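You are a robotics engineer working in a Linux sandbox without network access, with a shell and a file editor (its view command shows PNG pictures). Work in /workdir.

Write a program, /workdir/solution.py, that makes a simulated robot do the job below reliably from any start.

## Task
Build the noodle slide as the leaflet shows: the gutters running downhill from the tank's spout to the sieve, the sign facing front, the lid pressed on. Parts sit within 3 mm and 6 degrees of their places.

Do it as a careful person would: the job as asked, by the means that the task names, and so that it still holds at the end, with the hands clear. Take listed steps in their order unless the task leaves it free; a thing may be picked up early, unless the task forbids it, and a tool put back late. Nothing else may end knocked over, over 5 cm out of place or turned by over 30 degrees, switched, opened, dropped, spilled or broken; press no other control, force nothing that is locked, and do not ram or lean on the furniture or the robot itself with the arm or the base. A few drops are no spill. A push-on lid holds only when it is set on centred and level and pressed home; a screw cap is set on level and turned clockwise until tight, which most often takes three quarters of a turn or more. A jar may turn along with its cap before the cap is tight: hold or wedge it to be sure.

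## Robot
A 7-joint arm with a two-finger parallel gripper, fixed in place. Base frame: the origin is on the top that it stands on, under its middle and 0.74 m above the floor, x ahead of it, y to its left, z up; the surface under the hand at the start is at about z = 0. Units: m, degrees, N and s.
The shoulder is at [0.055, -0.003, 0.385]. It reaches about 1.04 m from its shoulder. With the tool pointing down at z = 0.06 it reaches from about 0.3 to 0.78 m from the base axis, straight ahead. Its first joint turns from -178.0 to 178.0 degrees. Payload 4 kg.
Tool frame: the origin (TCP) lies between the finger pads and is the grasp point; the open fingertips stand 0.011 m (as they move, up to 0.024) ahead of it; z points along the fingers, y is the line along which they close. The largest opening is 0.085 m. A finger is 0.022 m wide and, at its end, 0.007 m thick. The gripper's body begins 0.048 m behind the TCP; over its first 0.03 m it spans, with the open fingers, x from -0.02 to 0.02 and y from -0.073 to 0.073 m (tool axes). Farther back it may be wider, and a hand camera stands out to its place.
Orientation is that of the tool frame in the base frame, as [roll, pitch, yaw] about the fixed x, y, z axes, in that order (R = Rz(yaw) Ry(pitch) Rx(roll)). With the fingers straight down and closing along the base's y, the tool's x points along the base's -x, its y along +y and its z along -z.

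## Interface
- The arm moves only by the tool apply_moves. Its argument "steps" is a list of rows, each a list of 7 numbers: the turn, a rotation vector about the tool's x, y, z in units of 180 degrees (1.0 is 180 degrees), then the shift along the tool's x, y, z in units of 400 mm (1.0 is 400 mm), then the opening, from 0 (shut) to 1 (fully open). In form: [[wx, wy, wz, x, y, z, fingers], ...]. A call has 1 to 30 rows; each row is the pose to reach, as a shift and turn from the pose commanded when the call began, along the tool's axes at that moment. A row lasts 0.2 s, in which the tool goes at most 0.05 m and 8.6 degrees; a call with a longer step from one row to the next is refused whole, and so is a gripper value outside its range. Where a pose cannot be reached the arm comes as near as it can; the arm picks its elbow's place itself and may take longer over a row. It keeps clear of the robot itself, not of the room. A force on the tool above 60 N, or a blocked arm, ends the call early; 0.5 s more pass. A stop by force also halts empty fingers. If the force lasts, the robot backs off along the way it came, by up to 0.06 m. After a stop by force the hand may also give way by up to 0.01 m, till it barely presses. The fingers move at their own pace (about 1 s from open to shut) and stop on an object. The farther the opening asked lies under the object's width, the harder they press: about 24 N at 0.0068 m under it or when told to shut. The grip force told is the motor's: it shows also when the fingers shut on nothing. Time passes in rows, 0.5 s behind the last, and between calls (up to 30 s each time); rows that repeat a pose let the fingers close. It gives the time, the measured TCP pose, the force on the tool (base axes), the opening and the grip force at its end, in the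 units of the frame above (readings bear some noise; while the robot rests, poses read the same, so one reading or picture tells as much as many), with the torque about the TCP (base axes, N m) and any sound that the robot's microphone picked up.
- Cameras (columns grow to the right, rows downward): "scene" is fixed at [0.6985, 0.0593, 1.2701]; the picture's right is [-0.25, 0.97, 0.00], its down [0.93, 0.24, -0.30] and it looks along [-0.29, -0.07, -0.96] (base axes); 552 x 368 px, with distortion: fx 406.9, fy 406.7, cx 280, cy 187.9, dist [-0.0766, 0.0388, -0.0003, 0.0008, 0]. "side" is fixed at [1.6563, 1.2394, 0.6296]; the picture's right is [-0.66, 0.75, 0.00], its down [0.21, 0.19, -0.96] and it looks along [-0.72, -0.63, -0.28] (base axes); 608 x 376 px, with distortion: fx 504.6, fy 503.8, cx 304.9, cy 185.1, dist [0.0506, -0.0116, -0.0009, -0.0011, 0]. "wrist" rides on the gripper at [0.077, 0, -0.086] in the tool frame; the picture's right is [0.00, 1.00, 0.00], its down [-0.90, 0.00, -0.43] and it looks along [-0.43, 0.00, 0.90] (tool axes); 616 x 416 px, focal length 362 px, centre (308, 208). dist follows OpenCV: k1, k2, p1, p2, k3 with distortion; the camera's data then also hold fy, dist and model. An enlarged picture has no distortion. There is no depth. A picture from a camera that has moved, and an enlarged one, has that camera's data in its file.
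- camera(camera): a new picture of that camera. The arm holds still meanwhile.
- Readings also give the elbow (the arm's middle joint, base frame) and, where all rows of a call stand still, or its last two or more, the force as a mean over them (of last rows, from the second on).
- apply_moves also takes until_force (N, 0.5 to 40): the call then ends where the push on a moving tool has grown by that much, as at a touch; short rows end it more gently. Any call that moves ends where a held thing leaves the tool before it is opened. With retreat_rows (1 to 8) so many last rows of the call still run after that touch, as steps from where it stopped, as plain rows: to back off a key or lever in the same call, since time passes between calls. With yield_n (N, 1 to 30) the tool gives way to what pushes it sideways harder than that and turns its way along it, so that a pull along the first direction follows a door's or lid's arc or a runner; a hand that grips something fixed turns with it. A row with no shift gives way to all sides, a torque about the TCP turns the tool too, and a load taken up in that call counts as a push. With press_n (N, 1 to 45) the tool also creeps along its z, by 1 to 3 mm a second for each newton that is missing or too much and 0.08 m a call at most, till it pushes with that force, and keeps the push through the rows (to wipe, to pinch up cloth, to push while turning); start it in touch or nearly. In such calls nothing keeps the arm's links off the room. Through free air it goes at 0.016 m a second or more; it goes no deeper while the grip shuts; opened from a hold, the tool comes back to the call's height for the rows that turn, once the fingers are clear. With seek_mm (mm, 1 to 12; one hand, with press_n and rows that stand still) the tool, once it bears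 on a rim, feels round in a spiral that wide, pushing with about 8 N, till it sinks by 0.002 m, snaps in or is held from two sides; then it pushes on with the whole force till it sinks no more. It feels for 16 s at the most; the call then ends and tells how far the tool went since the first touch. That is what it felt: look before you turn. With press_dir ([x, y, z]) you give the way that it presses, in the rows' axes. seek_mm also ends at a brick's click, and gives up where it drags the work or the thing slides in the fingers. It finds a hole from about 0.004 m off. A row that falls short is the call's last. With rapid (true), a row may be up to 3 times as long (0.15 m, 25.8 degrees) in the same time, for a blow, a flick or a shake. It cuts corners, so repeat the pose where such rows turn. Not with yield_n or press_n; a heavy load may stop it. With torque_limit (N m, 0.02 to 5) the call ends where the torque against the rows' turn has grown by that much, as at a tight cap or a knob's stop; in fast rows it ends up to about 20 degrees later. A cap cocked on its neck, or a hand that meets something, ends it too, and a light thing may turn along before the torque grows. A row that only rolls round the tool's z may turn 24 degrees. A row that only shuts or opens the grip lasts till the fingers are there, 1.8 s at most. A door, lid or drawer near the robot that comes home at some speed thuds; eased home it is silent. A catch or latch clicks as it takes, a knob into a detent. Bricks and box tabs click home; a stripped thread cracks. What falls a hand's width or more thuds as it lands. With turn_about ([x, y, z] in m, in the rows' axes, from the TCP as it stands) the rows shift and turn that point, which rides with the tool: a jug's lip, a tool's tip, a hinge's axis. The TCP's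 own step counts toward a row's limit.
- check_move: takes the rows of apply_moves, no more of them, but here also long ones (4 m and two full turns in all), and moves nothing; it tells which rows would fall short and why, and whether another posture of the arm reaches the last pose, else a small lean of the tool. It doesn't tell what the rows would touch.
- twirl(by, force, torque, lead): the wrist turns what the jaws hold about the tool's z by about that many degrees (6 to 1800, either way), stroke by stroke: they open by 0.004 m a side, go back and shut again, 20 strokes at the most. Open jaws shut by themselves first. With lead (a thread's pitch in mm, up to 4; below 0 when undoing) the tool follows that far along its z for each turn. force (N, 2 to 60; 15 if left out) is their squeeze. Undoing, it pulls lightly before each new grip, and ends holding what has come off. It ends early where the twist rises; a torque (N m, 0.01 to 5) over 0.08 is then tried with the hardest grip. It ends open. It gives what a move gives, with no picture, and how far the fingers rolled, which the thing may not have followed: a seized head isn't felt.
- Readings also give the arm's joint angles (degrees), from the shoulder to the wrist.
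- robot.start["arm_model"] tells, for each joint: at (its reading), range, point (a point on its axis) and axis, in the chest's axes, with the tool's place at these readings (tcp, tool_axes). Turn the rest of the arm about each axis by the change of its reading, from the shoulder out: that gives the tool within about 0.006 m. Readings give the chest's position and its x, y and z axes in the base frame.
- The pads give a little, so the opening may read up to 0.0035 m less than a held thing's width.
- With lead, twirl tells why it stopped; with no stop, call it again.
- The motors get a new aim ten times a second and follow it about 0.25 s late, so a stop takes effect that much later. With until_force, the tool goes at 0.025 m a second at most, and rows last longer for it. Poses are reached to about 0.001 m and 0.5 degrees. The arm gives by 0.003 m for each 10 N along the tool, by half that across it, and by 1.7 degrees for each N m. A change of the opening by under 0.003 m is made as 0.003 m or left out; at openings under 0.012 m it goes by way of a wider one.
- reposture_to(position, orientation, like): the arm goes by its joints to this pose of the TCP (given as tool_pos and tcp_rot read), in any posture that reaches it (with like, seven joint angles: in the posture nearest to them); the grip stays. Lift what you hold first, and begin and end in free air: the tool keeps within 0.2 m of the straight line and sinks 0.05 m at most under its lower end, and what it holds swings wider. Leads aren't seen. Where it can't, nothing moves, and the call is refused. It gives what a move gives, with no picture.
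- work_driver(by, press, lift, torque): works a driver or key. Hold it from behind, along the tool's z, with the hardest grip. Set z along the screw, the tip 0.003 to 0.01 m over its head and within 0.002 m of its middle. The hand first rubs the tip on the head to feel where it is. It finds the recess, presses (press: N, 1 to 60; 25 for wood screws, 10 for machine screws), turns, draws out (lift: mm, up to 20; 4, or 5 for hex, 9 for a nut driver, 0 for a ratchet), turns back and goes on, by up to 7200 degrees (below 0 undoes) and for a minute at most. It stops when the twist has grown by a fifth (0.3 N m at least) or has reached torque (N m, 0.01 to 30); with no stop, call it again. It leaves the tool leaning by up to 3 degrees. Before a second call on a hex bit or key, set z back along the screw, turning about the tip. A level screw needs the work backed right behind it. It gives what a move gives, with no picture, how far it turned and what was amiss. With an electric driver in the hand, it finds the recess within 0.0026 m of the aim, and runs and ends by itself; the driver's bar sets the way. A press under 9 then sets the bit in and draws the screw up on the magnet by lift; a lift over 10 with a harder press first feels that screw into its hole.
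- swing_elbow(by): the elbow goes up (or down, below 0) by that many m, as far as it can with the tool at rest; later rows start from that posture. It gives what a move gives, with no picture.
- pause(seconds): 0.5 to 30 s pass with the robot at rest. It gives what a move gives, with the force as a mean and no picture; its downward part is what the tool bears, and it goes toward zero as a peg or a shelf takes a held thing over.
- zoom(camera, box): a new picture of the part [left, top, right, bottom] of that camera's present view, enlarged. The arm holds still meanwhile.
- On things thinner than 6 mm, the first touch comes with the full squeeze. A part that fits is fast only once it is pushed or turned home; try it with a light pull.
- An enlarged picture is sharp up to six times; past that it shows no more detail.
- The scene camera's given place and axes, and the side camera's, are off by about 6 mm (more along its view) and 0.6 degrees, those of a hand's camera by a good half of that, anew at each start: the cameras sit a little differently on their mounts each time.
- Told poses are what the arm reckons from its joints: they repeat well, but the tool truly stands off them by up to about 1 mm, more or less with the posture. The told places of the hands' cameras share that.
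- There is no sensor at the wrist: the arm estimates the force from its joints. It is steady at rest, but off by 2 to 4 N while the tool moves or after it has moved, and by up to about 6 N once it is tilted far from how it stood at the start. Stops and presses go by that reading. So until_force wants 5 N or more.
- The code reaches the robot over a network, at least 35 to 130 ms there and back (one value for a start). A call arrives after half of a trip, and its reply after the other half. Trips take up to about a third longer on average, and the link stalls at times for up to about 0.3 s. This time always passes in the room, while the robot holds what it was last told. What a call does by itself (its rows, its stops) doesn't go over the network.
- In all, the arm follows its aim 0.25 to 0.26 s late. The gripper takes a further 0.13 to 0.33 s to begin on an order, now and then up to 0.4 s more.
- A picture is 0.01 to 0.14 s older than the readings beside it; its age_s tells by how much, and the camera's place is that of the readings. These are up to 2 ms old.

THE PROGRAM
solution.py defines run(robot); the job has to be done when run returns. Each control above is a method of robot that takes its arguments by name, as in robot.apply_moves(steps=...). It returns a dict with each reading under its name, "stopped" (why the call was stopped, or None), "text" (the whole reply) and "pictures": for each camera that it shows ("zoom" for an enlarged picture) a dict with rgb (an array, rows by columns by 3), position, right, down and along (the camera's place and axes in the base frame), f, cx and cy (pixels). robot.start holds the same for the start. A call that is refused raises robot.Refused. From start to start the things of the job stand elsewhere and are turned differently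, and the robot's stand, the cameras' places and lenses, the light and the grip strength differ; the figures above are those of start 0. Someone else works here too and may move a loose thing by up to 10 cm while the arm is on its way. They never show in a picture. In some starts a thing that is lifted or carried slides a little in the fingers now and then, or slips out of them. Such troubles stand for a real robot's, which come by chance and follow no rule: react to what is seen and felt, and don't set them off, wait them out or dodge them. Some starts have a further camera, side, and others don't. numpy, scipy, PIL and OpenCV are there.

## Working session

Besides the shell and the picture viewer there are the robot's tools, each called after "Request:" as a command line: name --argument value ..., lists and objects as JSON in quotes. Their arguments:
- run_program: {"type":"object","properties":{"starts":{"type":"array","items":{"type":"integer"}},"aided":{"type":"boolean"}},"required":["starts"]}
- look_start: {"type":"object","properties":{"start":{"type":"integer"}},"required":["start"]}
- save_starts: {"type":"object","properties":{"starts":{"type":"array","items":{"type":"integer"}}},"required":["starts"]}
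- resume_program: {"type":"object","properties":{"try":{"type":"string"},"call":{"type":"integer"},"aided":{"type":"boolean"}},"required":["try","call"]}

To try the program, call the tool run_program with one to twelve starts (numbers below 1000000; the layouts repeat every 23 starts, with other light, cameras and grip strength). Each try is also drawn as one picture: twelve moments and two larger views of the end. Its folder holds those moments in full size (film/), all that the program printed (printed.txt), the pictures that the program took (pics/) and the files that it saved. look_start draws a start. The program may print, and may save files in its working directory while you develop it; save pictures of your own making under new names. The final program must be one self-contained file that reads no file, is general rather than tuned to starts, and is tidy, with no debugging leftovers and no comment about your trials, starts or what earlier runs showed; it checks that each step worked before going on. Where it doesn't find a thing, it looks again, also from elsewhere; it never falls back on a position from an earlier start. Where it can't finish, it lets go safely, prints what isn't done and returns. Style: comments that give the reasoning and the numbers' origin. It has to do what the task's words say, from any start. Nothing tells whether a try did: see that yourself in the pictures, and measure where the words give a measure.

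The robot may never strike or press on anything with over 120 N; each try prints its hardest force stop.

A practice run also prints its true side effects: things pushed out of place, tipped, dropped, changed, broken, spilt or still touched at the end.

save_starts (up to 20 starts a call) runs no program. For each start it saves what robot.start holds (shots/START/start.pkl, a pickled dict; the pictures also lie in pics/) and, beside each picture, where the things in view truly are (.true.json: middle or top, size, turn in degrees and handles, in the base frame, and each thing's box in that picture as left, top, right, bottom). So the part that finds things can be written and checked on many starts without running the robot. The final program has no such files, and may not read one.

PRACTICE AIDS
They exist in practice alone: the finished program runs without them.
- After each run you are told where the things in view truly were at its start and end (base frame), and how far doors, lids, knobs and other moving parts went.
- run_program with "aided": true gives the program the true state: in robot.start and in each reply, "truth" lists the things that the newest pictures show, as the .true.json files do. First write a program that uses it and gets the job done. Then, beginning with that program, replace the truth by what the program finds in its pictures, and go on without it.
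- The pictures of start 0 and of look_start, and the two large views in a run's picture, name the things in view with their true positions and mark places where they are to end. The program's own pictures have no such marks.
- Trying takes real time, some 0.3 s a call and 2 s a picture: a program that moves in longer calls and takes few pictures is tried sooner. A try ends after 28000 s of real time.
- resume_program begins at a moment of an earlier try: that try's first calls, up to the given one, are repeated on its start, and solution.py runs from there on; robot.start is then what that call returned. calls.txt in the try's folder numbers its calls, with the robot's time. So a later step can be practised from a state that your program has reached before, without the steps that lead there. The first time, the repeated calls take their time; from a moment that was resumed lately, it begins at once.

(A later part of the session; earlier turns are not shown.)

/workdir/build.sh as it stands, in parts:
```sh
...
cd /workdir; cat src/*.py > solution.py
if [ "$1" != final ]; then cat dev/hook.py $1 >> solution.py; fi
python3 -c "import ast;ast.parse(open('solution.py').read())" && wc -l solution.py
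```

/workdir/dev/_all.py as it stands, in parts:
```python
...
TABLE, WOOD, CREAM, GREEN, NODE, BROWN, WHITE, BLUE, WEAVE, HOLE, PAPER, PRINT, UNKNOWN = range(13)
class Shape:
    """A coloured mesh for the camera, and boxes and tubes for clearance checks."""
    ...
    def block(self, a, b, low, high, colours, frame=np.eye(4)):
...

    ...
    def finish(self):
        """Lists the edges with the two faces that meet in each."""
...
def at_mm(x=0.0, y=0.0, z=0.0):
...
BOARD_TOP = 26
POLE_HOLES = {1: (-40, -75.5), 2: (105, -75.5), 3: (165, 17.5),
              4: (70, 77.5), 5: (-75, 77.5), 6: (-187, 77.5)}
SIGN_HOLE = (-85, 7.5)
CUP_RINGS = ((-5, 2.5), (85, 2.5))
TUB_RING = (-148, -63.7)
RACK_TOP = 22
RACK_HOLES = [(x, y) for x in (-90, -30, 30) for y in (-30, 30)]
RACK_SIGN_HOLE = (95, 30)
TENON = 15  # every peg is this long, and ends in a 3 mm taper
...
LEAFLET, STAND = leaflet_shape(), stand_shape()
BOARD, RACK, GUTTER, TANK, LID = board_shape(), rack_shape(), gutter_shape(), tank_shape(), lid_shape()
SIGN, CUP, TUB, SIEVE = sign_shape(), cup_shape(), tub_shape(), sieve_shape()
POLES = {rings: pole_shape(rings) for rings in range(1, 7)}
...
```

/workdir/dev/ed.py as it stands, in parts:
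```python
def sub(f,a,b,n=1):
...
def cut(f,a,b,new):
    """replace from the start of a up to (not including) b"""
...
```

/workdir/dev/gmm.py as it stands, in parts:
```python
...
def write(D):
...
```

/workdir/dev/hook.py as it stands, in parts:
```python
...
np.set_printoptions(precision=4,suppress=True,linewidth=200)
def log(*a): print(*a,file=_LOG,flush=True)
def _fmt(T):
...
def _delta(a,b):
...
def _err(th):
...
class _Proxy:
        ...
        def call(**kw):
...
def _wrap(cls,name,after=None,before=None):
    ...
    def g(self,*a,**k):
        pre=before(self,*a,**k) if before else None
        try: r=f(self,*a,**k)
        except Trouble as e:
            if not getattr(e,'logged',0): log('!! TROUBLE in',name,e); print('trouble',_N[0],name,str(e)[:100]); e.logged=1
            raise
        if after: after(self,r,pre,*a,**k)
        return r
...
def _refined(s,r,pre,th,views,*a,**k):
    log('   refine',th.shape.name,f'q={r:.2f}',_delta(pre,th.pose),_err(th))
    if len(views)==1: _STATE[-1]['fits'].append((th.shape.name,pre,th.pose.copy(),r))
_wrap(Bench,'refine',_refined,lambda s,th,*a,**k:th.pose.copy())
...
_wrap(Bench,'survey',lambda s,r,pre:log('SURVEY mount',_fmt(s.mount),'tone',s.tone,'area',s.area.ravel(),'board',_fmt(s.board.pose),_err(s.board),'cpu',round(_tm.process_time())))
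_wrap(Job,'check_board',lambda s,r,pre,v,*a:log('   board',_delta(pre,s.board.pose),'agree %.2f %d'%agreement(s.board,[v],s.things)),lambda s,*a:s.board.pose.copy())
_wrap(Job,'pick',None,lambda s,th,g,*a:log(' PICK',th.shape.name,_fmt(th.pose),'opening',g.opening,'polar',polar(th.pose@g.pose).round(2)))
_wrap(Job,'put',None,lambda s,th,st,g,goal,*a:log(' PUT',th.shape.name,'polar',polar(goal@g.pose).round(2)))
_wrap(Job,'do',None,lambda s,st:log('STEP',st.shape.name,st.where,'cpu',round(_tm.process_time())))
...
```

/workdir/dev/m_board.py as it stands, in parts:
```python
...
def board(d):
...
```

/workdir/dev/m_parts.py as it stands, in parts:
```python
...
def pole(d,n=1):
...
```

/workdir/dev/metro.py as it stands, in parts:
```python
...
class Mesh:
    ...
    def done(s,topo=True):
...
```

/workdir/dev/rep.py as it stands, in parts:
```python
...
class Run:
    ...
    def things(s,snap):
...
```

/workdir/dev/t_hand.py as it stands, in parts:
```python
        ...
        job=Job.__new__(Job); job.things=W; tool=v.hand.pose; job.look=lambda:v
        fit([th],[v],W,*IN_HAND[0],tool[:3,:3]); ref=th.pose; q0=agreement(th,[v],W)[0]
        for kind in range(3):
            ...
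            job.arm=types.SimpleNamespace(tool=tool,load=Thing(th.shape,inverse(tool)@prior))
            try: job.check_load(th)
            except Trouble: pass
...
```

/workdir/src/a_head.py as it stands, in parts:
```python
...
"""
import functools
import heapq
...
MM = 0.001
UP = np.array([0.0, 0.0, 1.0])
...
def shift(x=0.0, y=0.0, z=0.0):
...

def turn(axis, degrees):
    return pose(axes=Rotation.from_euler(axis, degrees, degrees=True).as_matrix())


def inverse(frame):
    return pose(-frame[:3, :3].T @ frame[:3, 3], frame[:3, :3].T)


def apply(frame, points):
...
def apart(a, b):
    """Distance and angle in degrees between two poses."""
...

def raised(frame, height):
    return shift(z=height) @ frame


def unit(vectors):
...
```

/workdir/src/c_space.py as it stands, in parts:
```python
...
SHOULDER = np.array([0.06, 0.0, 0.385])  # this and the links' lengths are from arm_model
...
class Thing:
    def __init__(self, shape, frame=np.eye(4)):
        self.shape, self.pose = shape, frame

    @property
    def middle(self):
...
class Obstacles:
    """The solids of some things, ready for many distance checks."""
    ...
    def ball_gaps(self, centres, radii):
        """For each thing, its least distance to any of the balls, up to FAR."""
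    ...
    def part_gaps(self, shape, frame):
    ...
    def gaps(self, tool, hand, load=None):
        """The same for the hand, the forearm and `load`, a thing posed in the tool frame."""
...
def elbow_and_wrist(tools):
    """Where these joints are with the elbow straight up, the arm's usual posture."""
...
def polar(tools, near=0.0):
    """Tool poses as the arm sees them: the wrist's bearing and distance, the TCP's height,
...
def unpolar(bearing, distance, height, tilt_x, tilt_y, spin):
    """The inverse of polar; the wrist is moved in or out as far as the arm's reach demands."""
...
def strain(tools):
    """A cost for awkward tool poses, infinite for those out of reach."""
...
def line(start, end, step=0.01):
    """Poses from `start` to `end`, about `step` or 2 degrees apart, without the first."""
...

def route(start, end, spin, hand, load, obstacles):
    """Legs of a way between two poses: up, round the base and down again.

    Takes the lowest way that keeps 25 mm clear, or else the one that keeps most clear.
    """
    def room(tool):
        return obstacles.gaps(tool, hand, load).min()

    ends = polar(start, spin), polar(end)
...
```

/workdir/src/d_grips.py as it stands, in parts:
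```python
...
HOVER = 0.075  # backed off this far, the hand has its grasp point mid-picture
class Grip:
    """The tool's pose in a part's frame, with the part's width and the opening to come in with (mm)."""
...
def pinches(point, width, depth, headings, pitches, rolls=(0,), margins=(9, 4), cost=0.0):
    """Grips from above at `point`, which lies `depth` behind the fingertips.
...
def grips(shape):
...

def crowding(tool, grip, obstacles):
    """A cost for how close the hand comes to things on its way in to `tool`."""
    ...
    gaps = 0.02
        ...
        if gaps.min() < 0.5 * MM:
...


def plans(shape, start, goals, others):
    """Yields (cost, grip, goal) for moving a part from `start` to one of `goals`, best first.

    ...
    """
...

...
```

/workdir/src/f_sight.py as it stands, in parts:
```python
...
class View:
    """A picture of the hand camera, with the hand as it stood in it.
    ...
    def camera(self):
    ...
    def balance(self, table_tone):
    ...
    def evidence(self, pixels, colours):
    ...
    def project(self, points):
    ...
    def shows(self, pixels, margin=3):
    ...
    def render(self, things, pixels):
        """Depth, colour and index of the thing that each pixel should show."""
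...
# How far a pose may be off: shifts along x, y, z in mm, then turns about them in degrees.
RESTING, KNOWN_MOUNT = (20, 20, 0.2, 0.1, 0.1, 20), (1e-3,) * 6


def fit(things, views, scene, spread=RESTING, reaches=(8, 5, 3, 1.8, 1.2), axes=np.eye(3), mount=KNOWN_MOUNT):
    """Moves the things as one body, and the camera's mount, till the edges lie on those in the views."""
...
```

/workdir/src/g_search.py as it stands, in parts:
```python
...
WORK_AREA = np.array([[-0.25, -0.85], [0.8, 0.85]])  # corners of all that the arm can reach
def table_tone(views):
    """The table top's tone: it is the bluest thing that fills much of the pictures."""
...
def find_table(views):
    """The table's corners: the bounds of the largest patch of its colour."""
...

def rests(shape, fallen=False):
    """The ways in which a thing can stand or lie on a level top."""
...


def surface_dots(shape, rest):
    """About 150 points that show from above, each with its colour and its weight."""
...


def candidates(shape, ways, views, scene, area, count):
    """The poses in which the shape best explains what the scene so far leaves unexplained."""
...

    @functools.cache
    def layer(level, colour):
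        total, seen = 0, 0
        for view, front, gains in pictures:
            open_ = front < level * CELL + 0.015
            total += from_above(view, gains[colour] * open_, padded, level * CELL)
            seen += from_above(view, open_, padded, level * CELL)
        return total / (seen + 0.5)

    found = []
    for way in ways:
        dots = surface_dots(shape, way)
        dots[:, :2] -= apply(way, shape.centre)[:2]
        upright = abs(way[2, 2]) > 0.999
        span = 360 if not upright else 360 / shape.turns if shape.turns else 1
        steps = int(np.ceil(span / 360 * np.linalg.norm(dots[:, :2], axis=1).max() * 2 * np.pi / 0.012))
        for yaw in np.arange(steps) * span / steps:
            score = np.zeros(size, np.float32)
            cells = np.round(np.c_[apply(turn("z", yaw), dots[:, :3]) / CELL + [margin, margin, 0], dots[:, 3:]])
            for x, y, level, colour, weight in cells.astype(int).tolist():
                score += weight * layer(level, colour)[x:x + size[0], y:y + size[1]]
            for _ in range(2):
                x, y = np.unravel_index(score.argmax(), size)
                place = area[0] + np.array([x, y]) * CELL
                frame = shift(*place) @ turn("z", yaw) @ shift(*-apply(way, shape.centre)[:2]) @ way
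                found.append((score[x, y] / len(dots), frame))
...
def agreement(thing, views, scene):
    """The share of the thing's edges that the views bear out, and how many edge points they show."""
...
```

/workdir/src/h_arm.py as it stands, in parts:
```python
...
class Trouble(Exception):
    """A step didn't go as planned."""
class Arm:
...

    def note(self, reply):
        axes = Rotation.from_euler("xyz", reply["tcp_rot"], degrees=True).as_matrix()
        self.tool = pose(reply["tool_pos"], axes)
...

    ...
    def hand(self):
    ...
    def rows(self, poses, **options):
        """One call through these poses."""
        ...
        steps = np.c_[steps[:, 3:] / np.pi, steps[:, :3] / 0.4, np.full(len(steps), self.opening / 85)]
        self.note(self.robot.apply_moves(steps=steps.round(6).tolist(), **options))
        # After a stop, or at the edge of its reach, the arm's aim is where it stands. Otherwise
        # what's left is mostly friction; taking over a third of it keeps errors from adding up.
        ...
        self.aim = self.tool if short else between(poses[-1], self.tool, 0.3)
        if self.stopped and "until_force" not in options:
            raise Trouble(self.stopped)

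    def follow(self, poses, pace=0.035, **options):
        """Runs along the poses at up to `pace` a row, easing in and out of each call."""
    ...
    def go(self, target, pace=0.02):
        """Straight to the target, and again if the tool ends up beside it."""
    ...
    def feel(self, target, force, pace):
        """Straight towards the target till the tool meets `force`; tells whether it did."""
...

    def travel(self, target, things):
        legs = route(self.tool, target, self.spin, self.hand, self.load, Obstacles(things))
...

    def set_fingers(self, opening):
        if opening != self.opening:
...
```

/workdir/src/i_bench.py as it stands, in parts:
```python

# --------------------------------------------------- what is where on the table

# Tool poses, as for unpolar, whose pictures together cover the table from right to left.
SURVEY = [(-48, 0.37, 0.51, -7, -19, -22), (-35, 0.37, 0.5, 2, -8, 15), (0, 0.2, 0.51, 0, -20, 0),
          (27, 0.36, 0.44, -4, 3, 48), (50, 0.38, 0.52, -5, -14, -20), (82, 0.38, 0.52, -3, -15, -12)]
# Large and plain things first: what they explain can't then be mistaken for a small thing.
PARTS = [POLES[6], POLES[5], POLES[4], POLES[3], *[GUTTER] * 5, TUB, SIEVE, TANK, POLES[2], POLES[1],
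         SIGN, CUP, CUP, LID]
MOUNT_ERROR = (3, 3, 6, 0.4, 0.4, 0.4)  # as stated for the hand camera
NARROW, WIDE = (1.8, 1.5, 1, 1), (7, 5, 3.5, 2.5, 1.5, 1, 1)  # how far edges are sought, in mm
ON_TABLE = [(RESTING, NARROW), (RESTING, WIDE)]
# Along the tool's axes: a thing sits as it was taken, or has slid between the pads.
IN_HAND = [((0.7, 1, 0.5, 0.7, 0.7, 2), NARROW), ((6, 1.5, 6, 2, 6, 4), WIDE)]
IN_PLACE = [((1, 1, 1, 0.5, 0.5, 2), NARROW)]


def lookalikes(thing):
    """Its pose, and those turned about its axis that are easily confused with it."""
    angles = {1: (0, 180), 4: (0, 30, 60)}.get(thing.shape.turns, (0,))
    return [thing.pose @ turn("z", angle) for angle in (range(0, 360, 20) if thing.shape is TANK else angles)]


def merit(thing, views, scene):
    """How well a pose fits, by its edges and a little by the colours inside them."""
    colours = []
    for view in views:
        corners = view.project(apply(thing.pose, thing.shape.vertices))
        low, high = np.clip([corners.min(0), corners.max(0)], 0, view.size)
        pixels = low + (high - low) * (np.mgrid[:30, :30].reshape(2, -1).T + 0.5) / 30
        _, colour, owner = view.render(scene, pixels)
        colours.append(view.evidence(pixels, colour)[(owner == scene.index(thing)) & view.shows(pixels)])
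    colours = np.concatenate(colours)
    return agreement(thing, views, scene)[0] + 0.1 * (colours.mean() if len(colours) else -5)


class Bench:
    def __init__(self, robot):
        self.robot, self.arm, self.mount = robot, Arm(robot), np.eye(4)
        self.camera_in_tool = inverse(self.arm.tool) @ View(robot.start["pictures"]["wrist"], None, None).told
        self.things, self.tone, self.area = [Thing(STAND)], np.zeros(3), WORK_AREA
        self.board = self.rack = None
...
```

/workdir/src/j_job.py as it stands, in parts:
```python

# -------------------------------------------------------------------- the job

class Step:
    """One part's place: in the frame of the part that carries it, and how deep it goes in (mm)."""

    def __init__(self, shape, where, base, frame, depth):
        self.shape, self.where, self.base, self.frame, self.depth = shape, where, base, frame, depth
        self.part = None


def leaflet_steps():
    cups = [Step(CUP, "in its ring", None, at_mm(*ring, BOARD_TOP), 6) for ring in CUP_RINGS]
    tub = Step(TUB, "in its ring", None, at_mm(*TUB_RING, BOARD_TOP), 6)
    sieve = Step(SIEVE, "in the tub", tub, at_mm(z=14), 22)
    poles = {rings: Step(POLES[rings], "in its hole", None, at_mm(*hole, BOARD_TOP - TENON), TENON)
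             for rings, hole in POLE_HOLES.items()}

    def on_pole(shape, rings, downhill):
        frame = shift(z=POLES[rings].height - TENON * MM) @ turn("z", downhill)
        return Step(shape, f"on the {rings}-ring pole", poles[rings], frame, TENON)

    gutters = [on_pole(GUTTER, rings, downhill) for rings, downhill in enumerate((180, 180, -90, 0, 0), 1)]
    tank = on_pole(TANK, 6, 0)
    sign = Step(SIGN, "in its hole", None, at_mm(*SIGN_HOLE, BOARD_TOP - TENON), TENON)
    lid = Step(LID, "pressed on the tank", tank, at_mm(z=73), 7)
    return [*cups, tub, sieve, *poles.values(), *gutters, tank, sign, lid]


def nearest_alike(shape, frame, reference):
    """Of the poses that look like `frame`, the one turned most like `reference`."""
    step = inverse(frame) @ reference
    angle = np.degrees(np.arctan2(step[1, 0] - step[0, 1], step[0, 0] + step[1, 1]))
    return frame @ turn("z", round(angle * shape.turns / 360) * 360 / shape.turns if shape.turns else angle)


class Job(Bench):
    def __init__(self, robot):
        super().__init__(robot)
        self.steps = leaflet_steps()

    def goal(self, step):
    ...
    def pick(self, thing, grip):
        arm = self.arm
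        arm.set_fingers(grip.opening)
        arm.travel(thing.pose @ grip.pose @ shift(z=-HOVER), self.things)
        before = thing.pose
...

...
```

```bash
cd /workdir/dev && grep -h 'PUT sieve' -A4 ../runs/015_start[03]/log.txt | grep -o 'gap [0-9.]*' | tr '\n' ' '; python3 - <<'E'
from ed import *
sub('src/a_head.py','''def turn(axis, degrees):
    return pose(axes=Rotation.from_euler(axis, degrees, degrees=True).as_matrix())
''','''def turn(axis, degrees):
    first, second = {"x": (1, 2), "y": (2, 0), "z": (0, 1)}[axis]
    result, sine = np.eye(4), np.sin(np.radians(degrees))
    result[first, first] = result[second, second] = np.cos(np.radians(degrees))
    result[second, first], result[first, second] = sine, -sine
    return result
''')
sub('src/a_head.py','''def raised(''','''def lean(frame):
    """The angle in degrees between a frame's z and the vertical."""
    return np.degrees(np.arccos(np.clip(frame[2, 2], -1, 1)))


def raised(''')
sub('src/c_space.py','''        self.shape, self.pose = shape, frame
''','''        self.shape, self.pose = shape, frame
        self.fallen = False  # if so, it may lean on something
''')
cut('src/c_space.py','def route(',None,'''def route(start, end, spin, hand, load, obstacles, area, lowest):
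    """Legs of a way between two poses: up, round the base and down again.

    Takes the lowest way that keeps 25 mm clear, or else the one that keeps most clear.
    A load is kept away from the table's open edges, over which it could fall.
    """
    def room(tool):
        return obstacles.gaps(tool, hand, load).min()

    def arc(level, bulge):
        numbers = ends[0] + (ends[1] - ends[0]) * shares
        numbers[:, 1:2] += bulge * np.sin(np.pi * shares)
        numbers[:, 2] = np.linspace(max(level, start[2, 3]), max(level, end[2, 3]), len(shares))
        return np.array([unpolar(*row) for row in numbers])

    def risk(bulge):
        x, y, _ = (arc(0, bulge) @ load.pose)[:, :3, 3].T
        to_edge = np.min([area[1, 0] - x, y - area[0, 1], area[1, 1] - y], 0)
        return 2.5 * np.maximum(0.18 - to_edge, 0).mean()

    ends = polar(start, spin), polar(end)
    count = 2 + int(np.max(np.abs(ends[1] - ends[0]) / [2.5, 0.02, 0.02, 5, 5, 8]))
    shares = np.linspace(0, 1, count)[:, None]
    wanted = [min(0.025, room(tool) - 0.001) for tool in (start, end)]
    bulges = {bulge: 0.5 * abs(bulge) + (risk(bulge) if load else 0)
              for bulge in (0, 0.04, -0.04, 0.08, -0.08, -0.13, 0.16)}
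    levels = np.arange(max(min(start[2, 3], end[2, 3]), lowest), 0.64, 0.03)
    best, best_lack = None, np.inf
    for level, bulge in sorted(itertools.product(levels, bulges), key=lambda o: o[0] + bulges[o[1]]):
        tools = arc(level, bulge)
        elbow, wrist = elbow_and_wrist(tools)
        if (unit(wrist - elbow) * tools[:, :3, 2]).sum(1).min() < np.cos(np.radians(114)):
            continue
        # Close to either end, the way needn't be roomier than that end is.
        lack = 0.0
        for tool in [*tools[1:-1], *line(start, tools[0], 0.03), *line(end, tools[-1], 0.03)]:
            need = min(0.025, *(near + 0.1 * apart(tool, at)[0] for near, at in zip(wanted, (start, end))))
            lack = max(lack, need - room(tool))
            if lack >= best_lack:
                break
        if lack < best_lack:
            best, best_lack = [line(start, tools[0]), list(tools[1:]), line(tools[-1], end)], lack
        if best_lack == 0:
            break
    return best if best_lack < 0.015 else None
''')
sub('src/d_grips.py','''def crowding(''','''@functools.cache
def spare_grips(shape):
    """Grips from all sides, for a part that has fallen over."""
    round_about, both_ways = range(0, 360, 15), (0, 180)
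    if shape is GUTTER:  # across the channel, or by the foot
        sites = [((x, 0, 37 - x / 11), 44, (8,), both_ways, 0) for x in (-12, 12)]
        sites += [((0, y, 6), 34, (8, 2), (90, 270), 0.3) for y in (-8, 0, 8)]
        sites += [((0, 0, 8), 34, (6,), both_ways, 0.3)]
    elif shape is LID:  # by the knob, or across the disc
        sites = [((0, 0, 20), 17.8, (4,), round_about, 0), ((0, 0, 9.5), 57.8, (8, 4), round_about, 1)]
    elif shape in (CUP, TANK):
        width, heights = (49, (24, 34)) if shape is CUP else (56, (48, 62))
        sites = [((0, 0, height), width, (12, 6), round_about, 0) for height in heights]
    elif shape.turns == 4:  # held far from its middle, a lying pole may swing in the fingers
        middle = shape.height / MM / 2
        sites = [((0, 0, middle + lever), 29, (10, 5), round_about, lever / 60)
                 for lever in np.arange(0, middle - 22, 30)]
    else:
        sites = []
    return grips(shape) + [
        grip for point, width, depths, headings, cost in sites for depth in depths for grip in pinches(
            point, width, depth, headings, range(-180, 180, 15), cost=cost + (depths[0] - depth) / 10)]


def crowding(''')
cut('src/d_grips.py','def plans(',None,'''class Seat:
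    """A place for a part: what carries it, where in that thing's frame, and how deep it goes in (mm)."""

    def __init__(self, carrier, frame, depth, cost=0.0):
        self.carrier, self.frame, self.depth, self.cost = carrier, frame, depth, cost

    @property
    def pose(self):
        return self.carrier.pose @ self.frame


def plans(shape, start, choices, seats, others):
    """Yields (cost, grip, seat) for taking a part at `start` (None: it is held) to a seat, best first.

    Reach is cheap to judge and clearance is not, so clearance is worked out only for
    those pairs that are still the best on what is known of them.
    """
    def reach(frame, frames):
        return np.maximum(strain(frame @ frames), strain(frame @ frames @ shift(z=-HOVER)))

    @functools.cache
    def scene(seat):
        return Obstacles(others + [Thing(shape, seat.pose if seat else start)])

    frames, first = np.array([grip.pose for grip in choices]), np.array([grip.cost for grip in choices])
    if start is not None:
        first = first + reach(start, frames)
    # Each grip enters the queue alone, and is paired with the seats once it has proved clear.
    queue = [(first[which], 0, which, 0) for which in np.nonzero(np.isfinite(first))[0]]
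    heapq.heapify(queue)
    goals, known = np.array([seat.pose for seat in seats]), {}

    def crowded(tool, grip, seat):
        key = (np.round(tool, 5) + 0.0).tobytes(), grip.opening
        if key not in known:
            known[key] = crowding(tool, grip, scene(seat))
        return known[key]

    while queue and seats:
        cost, stage, which, at = heapq.heappop(queue)
        grip = choices[which]
        if stage == 0:
            costs = cost + reach(goals, grip.pose) + [seat.cost for seat in seats]
            if start is not None and np.isfinite(costs).any():
                costs += crowded(start @ grip.pose, grip, None)
            entries = [(costs[at], 1, which, at) for at in range(len(seats))]
        elif stage == 1:
            entries = [(cost + crowded(goals[at] @ grip.pose, grip, seats[at]), 2, which, at)]
        else:
            entries = []
            yield cost, grip, seats[at]
        for entry in entries:
            if np.isfinite(entry[0]):
                heapq.heappush(queue, entry)


def alike(shape, frame):
    """The poses in which a part looks the same as in `frame`."""
    count = shape.turns or 24
    return [frame @ turn("z", 360 * step / count) for step in range(count)]


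def nearest_alike(shape, frame, reference):
    """Of the poses that look like `frame`, the one turned most like `reference`."""
    step = inverse(frame) @ reference
    angle = np.degrees(np.arctan2(step[1, 0] - step[0, 1], step[0, 0] + step[1, 1]))
    return frame @ turn("z", round(angle * shape.turns / 360) * 360 / shape.turns if shape.turns else angle)


def either_end_up(shape, frame):
    """A pole's two ends are alike, so it has two poses where any other part has one."""
    return [frame, frame @ shift(z=shape.height) @ turn("x", 180)] if shape.turns == 4 else [frame]
''')
cut('src/g_search.py','def rests(','def surface_dots','''def lying_ways(shape):
    """The ways, other than upright, in which a part can lie on a level top."""
    if shape is SIGN:  # on a face, propped up by its collar, or on an edge
        return [turn("x", 92.5), turn("y", 90)]
    if shape is GUTTER:  # on a rim and its foot, or on both rims
        return [turn("x", 83), turn("x", -83), turn("x", 180) @ turn("y", -5)]
    if shape is TANK:  # with its spout up or to a side, or on its mouth
        return [turn("y", -90) @ turn("z", angle) for angle in (0, 60, -60, 115, -115)] + [turn("x", 180)]
    if shape is LID:  # on its knob and rim, or on its knob alone
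        return [turn("x", 143), turn("x", 180)]
    if shape is CUP:
        return [turn("x", 90), turn("x", 180)]
    return [turn("x", 90 if shape.turns == 4 else 180)]


def resting(shape, ways, heights=(0,)):
    """The poses in which the shape, turned in these ways, reaches down to these heights (mm)."""
    return [shift(z=height * MM - apply(way, shape.vertices)[:, 2].min()) @ way
            for way in ways for height in heights]


''')
sub('src/f_sight.py','''RESTING, KNOWN_MOUNT = (20, 20, 0.2, 0.1, 0.1, 20), (1e-3,) * 6
''','''RESTING, ANYHOW, KNOWN_MOUNT = (20, 20, 0.2, 0.1, 0.1, 20), (20,) * 6, (1e-3,) * 6
''')
sub('src/h_arm.py','''    def note(self, reply):
''','''    def call(self, control, **arguments):
        try:
            self.note(getattr(self.robot, control)(**arguments))
        except self.robot.Refused as refusal:
            raise Trouble(f"a move was refused: {refusal}") from refusal

    def note(self, reply):
''')
sub('src/h_arm.py','''        self.note(self.robot.apply_moves(steps=steps.round(6).tolist(), **options))
''','''        self.call("apply_moves", steps=steps.round(6).tolist(), **options)
''')
sub('src/h_arm.py','''        if self.stopped and "until_force" not in options:
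            raise Trouble(self.stopped)
''','''        if self.load and self.gap < 1:
            raise Trouble("it has slipped out of the fingers")
        if self.stopped and not options:
            raise Trouble(self.stopped)
''')
cut('src/h_arm.py','    def travel(','    def set_fingers','''    def seek(self, force):
        """Feels round on a rim for the opening below, and pushes the load into it."""
        down = self.aim[:3, :3].T @ -UP
        self.rows([self.aim] * 3, press_n=force, seek_mm=4, press_dir=down.round(4).tolist())
        self.aim = self.tool

    def travel(self, target, things, area, lowest=0.0):
        legs = route(self.aim, target, self.spin, self.hand, self.load, Obstacles(things), area, lowest)
        if legs is None:
            raise Trouble("there is no clear way")
        for leg in legs:
            if len(leg) > 1:
                self.follow(leg, 0.025 if self.load else 0.035)
                if apart(self.tool, leg[-1])[0] > 0.02:
                    raise Trouble("the arm doesn't get there")
        self.go(target)

''')
open('/workdir/src/i_bench.py','w').write('''

# --------------------------------------------------- what is where on the table

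# Tool poses, as for unpolar, whose pictures together cover the table from right to left.
SURVEY = [(-48, 0.37, 0.51, -7, -19, -22), (-35, 0.37, 0.5, 2, -8, 15), (0, 0.2, 0.51, 0, -20, 0),
          (27, 0.36, 0.44, -4, 3, 48), (50, 0.38, 0.52, -5, -14, -20), (82, 0.38, 0.52, -3, -15, -12)]
# Large and plain things first: what they explain can't then be mistaken for a small thing.
PARTS = [POLES[6], POLES[5], POLES[4], POLES[3], *[GUTTER] * 5, TUB, SIEVE, TANK, POLES[2], POLES[1],
         SIGN, CUP, CUP, LID]
MOUNT_ERROR = (3, 3, 6, 0.4, 0.4, 0.4)  # as stated for the hand camera
NARROW, WIDE = (1.8, 1.5, 1, 1), (7, 5, 3.5, 2.5, 2, 1.5, 1)  # how far edges are sought, in mm
# A model in its right place has 0.65 to 0.9 of its edges borne out, in a wrong place up to 0.3.
SURE, LIKELY = 0.55, 0.35


def lookalikes(thing):
    """Its pose, and those turned about its axis that are easily confused with it."""
    angles = {1: (0, 180), 4: (0, 30, 60)}.get(thing.shape.turns, (0,))
    return [thing.pose @ turn("z", angle) for angle in (range(0, 360, 20) if thing.shape is TANK else angles)]


def merit(thing, views, scene):
    """How well a pose fits, by its edges and a little by the colours inside them."""
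    colours = []
    for view in views:
        corners = view.project(apply(thing.pose, thing.shape.vertices))
        low, high = np.clip([corners.min(0), corners.max(0)], 0, view.size)
        pixels = low + (high - low) * (np.mgrid[:30, :30].reshape(2, -1).T + 0.5) / 30
        _, colour, owner = view.render(scene, pixels)
        colours.append(view.evidence(pixels, colour)[(owner == scene.index(thing)) & view.shows(pixels)])
    colours = np.concatenate(colours)
    return agreement(thing, views, scene)[0] + 0.1 * (colours.mean() if len(colours) else -5)


class Bench:
    """The things on the table, and the ways of looking for them."""

    def __init__(self, robot):
        self.robot, self.arm, self.mount = robot, Arm(robot), np.eye(4)
        self.camera_in_tool = inverse(self.arm.tool) @ View(robot.start["pictures"]["wrist"], None, None).told
        self.things, self.tone, self.area = [Thing(STAND)], np.zeros(3), WORK_AREA
        self.table = self.board = self.rack = None

    def without(self, *these):
        return [thing for thing in self.things if thing not in these]

    def parts(self, shape=None):
        return [thing for thing in self.things if thing.shape in ([shape] if shape else PARTS)]

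    def missing(self):
        return [shape for at, shape in enumerate(PARTS) if PARTS[:at].count(shape) >= len(self.parts(shape))]

    def look(self):
        view = View(self.robot.camera(camera="wrist")["pictures"]["wrist"], None, self.mount)
        # The told place of the camera has an offset of its own; the tool's reading hasn't.
        view.told = self.arm.tool @ self.camera_in_tool
        view.hand = Thing(self.arm.hand, self.arm.tool)
        return view.balance(self.tone)

    def sweep(self):
        """Pictures of the whole table from high up, starting at the nearer end."""
        arm, views = self.arm, []
        for numbers in SURVEY[::1 if arm.tool[1, 3] < 0 else -1]:
            arm.travel(unpolar(*numbers), self.things, self.area, lowest=0.44)
            views.append(self.look())
        return views

    def views_of(self, point, distance, spins, lowest=0.0):
        """Pictures of `point` from that far, with the hand spun about so; fewer where it has no room."""
        tools = np.array([pose(point) @ turn("z", heading) @ turn("x", 180) @ turn("y", pitch)
                          @ shift(*-apply(self.camera_in_tool, (distance + more) * UP))
                          for more in (0, 0.07, 0.14, 0.21) for heading in range(0, 360, 15)
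                          for pitch in (0, -15, 15, -30, 30)])
        farther = np.linalg.norm(tools[:, :3, 3] - point, axis=1) * 8
        obstacles, views = Obstacles(self.things), []
        for spin in spins:
            costs = strain(tools) + np.abs(polar(tools)[:, 5] - spin) / 30 + farther
            for tool in tools[np.argsort(costs)[:np.isfinite(costs).sum()]]:
                if tool[2, 3] >= lowest and obstacles.gaps(tool, self.arm.hand).min() > 0.025:
                    self.arm.travel(tool, self.things, self.area, lowest)
                    views.append(self.look())
                    break
        return views

    def refine(self, thing, views, spread, guesses=(), doubt=None, axes=np.eye(3)):
        """Fits a known thing anew and tells how well it fits.

        It is sought close to its pose, then more widely round each guess, with the spread `doubt`.
        """
        fit([thing], views, self.things, spread, NARROW, axes)
        if guesses:
            options = [(merit(thing, views, self.things) + 0.03, thing.pose)]  # a guess must do clearly better
            for thing.pose in guesses:
                fit([thing], views, self.things, doubt or spread, WIDE, axes)
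                options.append((merit(thing, views, self.things), thing.pose))
            best = max(options, key=lambda option: option[0])
            thing.pose = best[1]
            if best is not options[0]:
                fit([thing], views, self.things, doubt or spread, WIDE[2:], axes)
        return agreement(thing, views, self.things)[0]

    def rack_seats(self, shape):
        spots = [RACK_SIGN_HOLE] if shape is SIGN else RACK_HOLES if shape.turns == 4 else []
        return [Seat(self.rack, frame, TENON) for spot in spots if self.rack
                for frame in alike(shape, at_mm(*spot, RACK_TOP - TENON))]

    def search(self, shape, views, ways, spread, reaches, guesses=()):
        """The thing of this shape that the views show best, with its merit and agreement."""
        options = []
        for score, frame in [*candidates(shape, ways, views, self.things, self.area, 5),
                             *((1, guess) for guess in guesses)]:
            holes = [seat.pose for seat in self.rack_seats(shape) if apart(seat.pose, frame)[0] < 0.017]
            if holes and lean(frame) < 5:
                frame = min(holes, key=lambda hole: apart(hole, frame)[1])
            thing = Thing(shape, frame)
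            fit([thing], views, self.things + [thing], spread, reaches)
            thing.fallen = spread is ANYHOW
            options.append((merit(thing, views, self.things + [thing]) + 0.1 * score, thing))
        quality, thing = max(options, key=lambda option: option[0], default=(-1, None))
        return quality, thing and agreement(thing, views, self.things + [thing])[0], thing

    def find(self, shape, views, guesses=(), fallen=False, reaches=(6, 4, 2.5)):
        """Adds the thing of this shape if the views show one: as it is laid out, or else lying anyhow."""
        ways = [np.eye(4), *lying_ways(shape)]
        stages = [(resting(shape, ways if shape is SIGN else ways[:1]), RESTING, reaches, guesses)]
        if fallen:
            leaning = [turn(axis, angle) @ way for way in ways for axis in "xy" for angle in (-25, 25)]
            stages += [(resting(shape, ways, (0, BOARD_TOP)), ANYHOW, (12, 9, 6, 4, 3, 2), guesses),
                       (resting(shape, leaning, (0, BOARD_TOP)), ANYHOW, (12, 9, 6, 4, 3, 2)),
                       (resting(shape, ways, range(55, 300, 30)), ANYHOW, (12, 9, 6, 4, 3, 2))]
        best = -1, 0, None
        for stage in stages:
            best = max(best, self.search(shape, views, *stage), key=lambda option: option[0])
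            if best[1] > SURE:
                break
        if best[1] < LIKELY and shape in PARTS or not best[2]:
            return None
        self.things.append(best[2])
        return best[2]

    def find_board(self, views):
        options = []
        for _, frame in candidates(BOARD, [np.eye(4)], views, self.things, self.area, 3):
            board, self.mount[:] = Thing(BOARD, frame), np.eye(4)
            fit([board], views, self.things + [board], reaches=(12, 8, 5, 3), mount=MOUNT_ERROR)
            options.append((agreement(board, views, self.things + [board])[0], board, self.mount.copy()))
        if not options:
            raise Trouble("the board isn't to be seen")
        _, self.board, self.mount[:] = max(options, key=lambda option: option[0])
        self.things.append(self.board)

    def survey(self):
        """Finds everything for the first time, and measures how the camera sits on its mount."""
        views = self.sweep()
        self.tone = table_tone(views)
        self.area = find_table([view.balance(self.tone) for view in views])
        (back, right), (front, left) = self.area / MM
        self.table = Thing(Shape("table").block((front - back) / 2, (left - right) / 2, -30, 0, TABLE,
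                                                at_mm((front + back) / 2, (left + right) / 2)).finish())
        wall = Thing(Shape("wall").block(100, 2000, -700, 2000, UNKNOWN).finish(), at_mm(back - 115))
        self.things = [Thing(STAND), self.table, wall]  # the table stands against the wall
        self.find_board(views)
        self.find(LEAFLET, views, reaches=(15, 10, 6, 3))
        self.rack = self.find(RACK, views)
        for shape in PARTS:
            self.find(shape, views)
        if self.rack:  # which way round it stands shows once its poles are known
            self.refine(self.rack, views, RESTING, lookalikes(self.rack))
        # Close pictures with the hand turned three ways tell the mount's shift from its tilt.
        views += self.views_of(self.board.middle, 0.2, (0, -100, 100))
        fit([self.board], views, self.things, reaches=(6, 4, 2.5, 1.5, 1, 1), mount=MOUNT_ERROR)
        for thing in self.parts() + [self.rack] * bool(self.rack):
            fit([thing], views, self.things, reaches=(4, 2.5, 1.5))

    def inspect(self, thing, views):
        """Fits a thing that may lie anyhow to these and to two closer pictures; tells how well."""
        views = views + self.views_of(thing.middle, max(0.2, 1.8 * thing.shape.radius), (-60, 60))
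        guesses = lookalikes(thing)
        if thing.shape.turns == 4:  # a pole's rings look alike
            guesses += [thing.pose @ at_mm(z=along) for along in (-40, -20, 20, 40)]
        return self.refine(thing, views, ANYHOW if thing.fallen else RESTING, guesses)
''')
open('/workdir/src/j_job.py','w').write('''

# -------------------------------------------------------------------- the job

# Spreads, as for `fit`. Along the tool's axes, a load sits as it was taken, or has slid between the pads.
HELD, SLID = (0.7, 1, 0.5, 0.7, 0.7, 2), (6, 1.5, 6, 2, 6, 6)
LEANING, SEATED = (10, 10, 1.5, 2, 2, 10), (1, 1, 1, 0.5, 0.5, 2)
TRIES = 7  # troubles that one step may have


class Step:
    """One part's place: in the frame of the part that carries it, and how deep it goes in (mm)."""

    def __init__(self, shape, where, base, frame, depth):
        self.shape, self.where, self.base, self.frame, self.depth = shape, where, base, frame, depth
        self.part, self.troubles = None, []


def on_top(pole):
    return shift(z=pole.height - TENON * MM)


def leaflet_steps():
    cups = [Step(CUP, "in its ring", None, at_mm(*ring, BOARD_TOP), 6) for ring in CUP_RINGS]
    tub = Step(TUB, "in its ring", None, at_mm(*TUB_RING, BOARD_TOP), 6)
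    sieve = Step(SIEVE, "in the tub", tub, at_mm(z=14), 22)
    poles = {rings: Step(POLES[rings], "in its hole", None, at_mm(*hole, BOARD_TOP - TENON), TENON)
             for rings, hole in POLE_HOLES.items()}

    def on_pole(shape, rings, downhill):
        frame = on_top(POLES[rings]) @ turn("z", downhill)
        return Step(shape, f"on the {rings}-ring pole", poles[rings], frame, TENON)

    gutters = [on_pole(GUTTER, rings, downhill) for rings, downhill in enumerate((180, 180, -90, 0, 0), 1)]
    tank = on_pole(TANK, 6, 0)
    sign = Step(SIGN, "in its hole", None, at_mm(*SIGN_HOLE, BOARD_TOP - TENON), TENON)
    lid = Step(LID, "pressed on the tank", tank, at_mm(z=73), 7)
    return [*cups, tub, sieve, *poles.values(), *gutters, tank, sign, lid]


class Job(Bench):
    def __init__(self, robot):
        super().__init__(robot)
        self.steps = leaflet_steps()
        self.held, self.grip = None, None
        self.board_home = None  # the board's pose as measured from many sides

    def built(self):
        return [step.part for step in self.steps if step.part]

    def seats(self, step):
        carrier = step.base.part if step.base else self.board
        return [Seat(carrier, frame, step.depth) for frame in alike(step.shape, step.frame) if carrier]

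    def spare_seats(self, thing):
        """Free places where a part can be put down for a new grip; upright ones cost least."""
        shape, seats = thing.shape, self.rack_seats(thing.shape)
        if shape in (GUTTER, TANK):
            seats += [Seat(pole, on_top(pole.shape) @ turn("z", yaw), TENON, 1) for pole in self.built()
                      if pole.shape.turns == 4 for yaw in range(0, 360, 90)]
        if shape is SIGN:
            seats += [Seat(self.board, at_mm(*SIGN_HOLE, BOARD_TOP - TENON) @ turn("z", yaw), TENON)
                      for yaw in (90, 270)]
        ways = lying_ways(shape)
        if shape is not SIGN and shape.turns != 4:  # let go with a lean of 20 degrees, the others right themselves
            ways += [turn("x", angle) for angle in ((0, -20, 20) if shape.turns else (0, 20))]
        for spot in self.free_spots(thing):
            seats += [Seat(self.table, shift(*spot) @ turn("z", yaw) @ way, 0, 0.5 + lean(way) / 30)
                      for way in resting(shape, ways) for yaw in range(0, 360, 30)]
        others = {carrier: Obstacles(self.without(thing, carrier)) for carrier in {seat.carrier for seat in seats}}
        return [seat for seat in seats if others[seat.carrier].part_gaps(shape, seat.pose).min() > 4 * MM]

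    def free_spots(self, thing):
        """The three roomiest places on the table that are well within reach."""
        others, spots = Obstacles(self.without(thing, self.table)), []
        grid = itertools.product(*(np.arange(low + 0.1, high - 0.1, 0.02) for low, high in self.area.T))
        rooms = {spot: others.ball_gaps(np.array([[*spot, 0.02]]), np.array([0.13])).min()
                 for spot in grid if 0.32 < np.linalg.norm(spot - SHOULDER[:2]) < 0.6}
        for spot in sorted(rooms, key=rooms.get, reverse=True):
            if len(spots) < 3 and all(np.linalg.norm(np.subtract(spot, other)) > 0.15 for other in spots):
                spots.append(spot)
        return spots

    def best_plan(self, thing, start, seats):
        """(cost, grip, seat, start), or None; of a pole, either end may be the top."""
        upright = lean(start) < 10 and not thing.fallen
        choices = grips(thing.shape) if upright else spare_grips(thing.shape)
        found = [(*plan, frame) for frame in either_end_up(thing.shape, start) if lean(frame) < 150 or not upright
                 for plan in itertools.islice(plans(thing.shape, frame, choices, seats, self.without(thing)), 1)]
        return min(found, key=lambda plan: plan[0], default=None)

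    def choose(self, step):
        """A part, its grip and the seats to take it to: its place or, failing that, one on the way."""
        loose, goals = [thing for thing in self.parts(step.shape) if thing not in self.built()], self.seats(step)
        if not loose:
            raise Trouble("it isn't to be found")
        direct = [(*plan, thing) for thing in loose if (plan := self.best_plan(thing, thing.pose, goals))]
        if direct:
            _, grip, _, start, thing = min(direct, key=lambda plan: plan[0])
            thing.pose = start
            return thing, grip, goals
        for thing in loose:
            seats = self.spare_seats(thing)
            for _ in range(8):
                if not (plan := self.best_plan(thing, thing.pose, seats)):
                    break
                _, grip, seat, start = plan
                if lean(seat.pose) < lean(start) - 45 or self.best_plan(thing, seat.pose, goals):
                    thing.pose = start
                    return thing, grip, [seat]
                seats.remove(seat)
        raise Trouble("there is no way to take hold of it")

    def pick(self, thing, grip, needed):
        """Takes the part, unless a close look shows it too far off for this grip; tells which."""
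        arm, spread = self.arm, LEANING if thing.fallen else RESTING
        arm.set_fingers(grip.opening)
        arm.travel(thing.pose @ grip.pose @ shift(z=-HOVER), self.things, self.area)
        before = thing.pose
        if self.refine(thing, [self.look()], spread, lookalikes(thing)) < needed:
            thing.pose = before
            raise Trouble("it isn't where it was")
        thing.pose = nearest_alike(thing.shape, thing.pose, before)
        distance, angle = apart(before, thing.pose)
        if distance > 6 * MM or angle > 12:
            return False
        tool = thing.pose @ grip.pose
        arm.go(tool @ shift(z=-HOVER))
        if arm.feel(tool, 8, 0.005):
            raise Trouble("the hand touched something on its way in")
        before = thing.pose
        quality = self.refine(thing, [self.look()], spread, [before])
        thing.pose = nearest_alike(thing.shape, thing.pose, before)
        if quality < needed or apart(before, thing.pose)[0] > 4 * MM:
            raise Trouble("it has moved")
        arm.set_fingers(0)
        if not grip.width - 5 < arm.gap < grip.width + 4 or arm.gap < 1:
            raise Trouble("the fingers didn't close on it")
        self.held, self.grip = thing, grip
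        # The pads draw the part in to their middle.
        load = inverse(arm.tool) @ thing.pose
        arm.load = Thing(thing.shape, shift(y=-(load @ grip.pose)[1, 3]) @ load)
        arm.go(raised(arm.aim, 0.03), 0.008)
        return True

    def check_load(self):
        """Measures how the part sits in the fingers; returns the picture."""
        view, arm, thing = self.look(), self.arm, self.held
        thing.pose = before = arm.tool @ arm.load.pose
        quality = self.refine(thing, [view], HELD, axes=arm.tool[:3, :3])
        # It may have slid down, or swung about the line between the pads.
        for enough, drops, pitches in ((0.8, (0, 5, 10, 16), (0, -6, 6)), (0.6, range(0, 45, 7), (0, -15, 15, -30, 30))):
            if quality < enough:
                guesses = [raised(arm.tool @ turn("y", pitch) @ arm.load.pose, -drop * MM)
                           for drop in drops for pitch in pitches]
                quality = self.refine(thing, [view], HELD, guesses, SLID, arm.tool[:3, :3])
        if quality < LIKELY:
            raise Trouble("it isn't in the fingers as it was")
        thing.pose = nearest_alike(thing.shape, thing.pose, before)
        arm.load.pose = inverse(arm.tool) @ thing.pose
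        return view

    def move_board(self, frame, riders):
        for part in riders:
            part.pose = frame @ inverse(self.board.pose) @ part.pose
        self.board.pose = frame

    def check_carrier(self, carrier, view):
        """Fits what carries a seat to the picture that shows the load, so that the camera's errors cancel."""
        if carrier is self.rack:
            self.refine(carrier, [view], SEATED)
        elif carrier is not self.table:
            self.move_board(self.board_home, self.built())
            poles = [part for part in self.built() if part.shape.turns == 4]
            fit([self.board, *poles], [view], self.things, (2, 2, 0.5, 0.1, 0.1, 0.5), (4, 2.5, 1.5, 1))
            fitted, self.board.pose = self.board.pose, self.board_home
            self.move_board(fitted, [part for part in self.built() if part not in poles])
            if carrier.shape in (TUB, TANK):  # these have play, and show round the load
                self.refine(carrier, [view], SEATED)

    def seat_for_load(self, seats):
        """The best of the seats for the load as it now sits in the hand."""
        grip = Grip(inverse(self.arm.load.pose), self.grip.width, self.release_opening(), 0)
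        for _, _, seat in plans(self.held.shape, None, [grip], seats, self.without(self.held)):
            return seat
        raise Trouble("the hand can't put it there as it holds it")

    def release_opening(self):
        return min(round(self.grip.width) + 8, self.grip.opening)

    def release(self):
        arm = self.arm
        arm.load = self.held = None
        arm.set_fingers(self.release_opening())
        arm.go(arm.aim @ shift(z=-HOVER), 0.012)

    def put(self, seats):
        arm, thing = self.arm, self.held
        self.check_load()
        seat = self.seat_for_load(seats)
        above = (seat.depth + 6) * MM
        # It stops short by more than the part is likely to have slid on the way.
        arm.travel(raised(seat.pose, above + 0.022) @ inverse(arm.load.pose), self.without(thing), self.area)
        for attempt in range(4):
            for _ in range(4):
                self.check_carrier(seat.carrier, self.check_load())
                tool = self.seat_for_load([seat]).pose @ inverse(arm.load.pose)
                distance, angle = apart(raised(seat.pose, above), thing.pose)
                arm.go(raised(tool, above))
                if distance < 2 * MM and angle < 1:
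                    break
            if self.push_home(seat, tool, seek=attempt > 0):
                break
            arm.go(raised(tool, above + 0.005), 0.008)
        else:
            raise Trouble("it doesn't go in")
        self.release()
        view, thing.pose, thing.fallen = self.look(), seat.pose, False
        if seat.carrier is self.table:
            raise Trouble("it was put down for a new grip")
        self.check_carrier(seat.carrier, view)
        thing.pose = seat.pose
        if self.refine(thing, [view], SEATED) < LIKELY or not is_at(thing, seat.pose):
            raise Trouble("it isn't in its place")
        thing.pose = seat.pose

    def push_home(self, seat, tool, seek):
        """Lowers the load till it bears on something; tells whether the hand got as far as `tool`."""
        def short():
            return (arm.tool[2, 3] - tool[2, 3]) / MM

        arm, pegged = self.arm, seat.depth == TENON
        force = 14 if pegged else 8  # a peg's taper needs a push to draw it in
        arm.feel(raised(tool, -0.012), force, 0.002)
        if self.held.shape is LID and seat.depth:
            arm.feel(raised(tool, -0.025), 35, 0.002)  # push fits take up to 30 N
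        elif seek and short() > 2.5 and seat.depth:
            arm.seek(force)
        return short() < (4 if pegged else 2.5) or not seat.depth

    def do(self, step):
        needed = LIKELY if step.troubles.count("it isn't where it was") > 1 else SURE
        for _ in range(5):
            thing, grip, seats = self.choose(step)
            if self.pick(thing, grip, needed):
                self.put(seats)
                if is_at(thing, self.seats(step)[0].pose):
                    step.part, thing.pose = thing, self.seats(step)[0].pose
                    return
        raise Trouble("it keeps moving")

    def empty_hand(self):
        """Puts down what the hand may still hold, at a free place if it can, and backs off."""
        arm = self.arm
        arm.call("pause", seconds=3)  # what is falling comes to rest
        if self.held and arm.gap >= 1:
            with contextlib.suppress(Trouble):
                self.put(self.spare_seats(self.held))
        if self.held and arm.gap >= 1:
            with contextlib.suppress(Trouble):
                arm.feel(raised(arm.aim, -arm.tool[2, 3]), 8, 0.005)
            self.release()
        elif self.held:
            self.things.remove(self.held)
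            arm.load = self.held = None
        elif Obstacles(self.things).gaps(arm.tool, arm.hand).min() < 0.01:
            arm.set_fingers(arm.opening or self.grip_opening)
            arm.go(arm.aim @ shift(z=-HOVER), 0.012)

    def take_stock(self):
        """Looks over the whole table again, finds what has moved, and notes which steps are done."""
        views = self.sweep()
        self.move_board(self.board_home, self.built())
        gone = []
        for thing in self.parts():
            share, count = agreement(thing, views, self.things)
            if share < SURE and count > 30:
                gone.append(thing)
        self.things = self.without(*gone)
        for shape in self.missing():
            guesses = [thing.pose for thing in gone if thing.shape is shape]
            guesses += [seat.pose for step in self.steps if step.shape is shape for seat in self.seats(step)[:1]]
            thing = self.find(shape, views, guesses, fallen=True)
            if thing and self.inspect(thing, views) < LIKELY:
                self.things.remove(thing)
        for step in self.steps:
            step.part = next((thing for seat in self.seats(step)[:1] for thing in self.parts(step.shape)
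                              if is_at(thing, seat.pose)), None)
            if step.part:
                step.part.pose, step.part.fallen = self.seats(step)[0].pose, False

    def build(self):
        self.survey()
        self.board_home = self.board.pose
        checked = not self.missing()
        while True:
            step = next((step for step in self.steps if not step.part), None)
            if step and len(step.troubles) >= TRIES:
                return
            try:
                if step and checked:
                    self.do(step)
                    checked = step is not self.steps[-1]
                elif checked:
                    return
                else:
                    self.empty_hand()
                    self.take_stock()
                    checked = True
            except Trouble as trouble:
                (step or self.steps[-1]).troubles.append(str(trouble))
                checked = False


def is_at(thing, frame):
    """Whether a part sits in this place, a little closer than the job's 3 mm and 6 degrees."""
    return any(distance < 2.7 * MM and angle < 5 for end in either_end_up(thing.shape, thing.pose)
               for distance, angle in [apart(nearest_alike(thing.shape, end, frame), frame)])


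def run(robot):
    job = Job(robot)
    job.build()
    for step in job.steps:
        if not step.part:
            print(f"Not done: the {step.shape.name} {step.where}.", *step.troubles[-1:])
''')
sub('src/a_head.py','import functools','import contextlib\nimport functools')
sub('src/j_job.py','''            arm.set_fingers(arm.opening or self.grip_opening)''','''            arm.set_fingers(self.grip.opening)''')
sub('src/j_job.py','''        self.held, self.grip = thing, grip
''','''        self.held = thing
''')
sub('src/j_job.py','''        arm.set_fingers(grip.opening)
        arm.travel(''','''        self.grip = grip
        arm.set_fingers(grip.opening)
        arm.travel(''')
sub('dev/hook.py',"_wrap(Job,'check_board',lambda s,r,pre,v,*a:log('   board',_delta(pre,s.board.pose),'agree %.2f %d'%agreement(s.board,[v],s.things)),lambda s,*a:s.board.pose.copy())","_wrap(Job,'check_carrier',lambda s,r,pre,c,v,*a:log('   board',_delta(s.board_home,s.board.pose),'agree %.2f %d'%agreement(s.board,[v],s.things)))")
sub('dev/hook.py',"_wrap(Job,'put',None,lambda s,th,st,g,goal,*a:log(' PUT',th.shape.name,'polar',polar(goal@g.pose).round(2)))","""_wrap(Job,'put',None,lambda s,seats:log(' PUT',s.held.shape.name,'on',seats and seats[0].carrier.shape.name,len(seats)))
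_wrap(Job,'take_stock',lambda s,*a:log('NOTE stock done',len(s.built()),'missing',[x.name for x in s.missing()],'cpu',round(_tm.process_time())),lambda s:log(' STOCK'))
_wrap(Job,'empty_hand'); _wrap(Arm,'seek',lambda s,*a:log('NOTE seek',s.stopped))
_wrap(Bench,'search',lambda s,r,pre,sh,v,w,sp,*a:log('NOTE search',sh.name,len(w),'merit %.2f agree %.2f'%(r[0],r[1] or 0),r[2] and _fmt(r[2].pose),_err(r[2]) if r[2] else '') if s.board_home is not None else None)""")
sub('dev/hook.py',"def log(*a)","def log(*a)")
sub('dev/hook.py',"print('trouble',_N[0],name,str(e)[:100])","print('T',_N[0],name,str(e)[:40])")
sub('dev/hook.py',"    if len(views)==1: _STATE","    if len(views)==1 and (not _STATE[-1]['fits'] or _STATE[-1]['fits'][0][0]==th.shape.name): _STATE")
E
cd .. && ./build.sh && cd dev && sed -i 's/^IN_HAND.*//' t_hand.py && python3 - <<'E'
from ed import *
sub('dev/t_hand.py',"fit([th],[v],W,*IN_HAND[0],tool[:3,:3])","job.held=th; fit([th],[v],W,HELD,NARROW,tool[:3,:3])")
sub('dev/t_hand.py',"job.check_load(th)","job.check_load()")
E
export OMP_NUM_THREADS=1 OPENBLAS_NUM_THREADS=1; python3 t_hand.py 2 014_start1 015_start0 > /tmp/a.txt & sleep 1; python3 t_hand.py 3 015_start2 015_start3 015_start4 > /tmp/b.txt; wait; cat /tmp/a.txt /tmp/b.txt | grep -v min/mean
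```

```text
gap 0.0053 gap 0.0053 gap 0.005 gap 0.005 1711 solution.py
time 0.7979900899686312
time 0.8724401856327916
```

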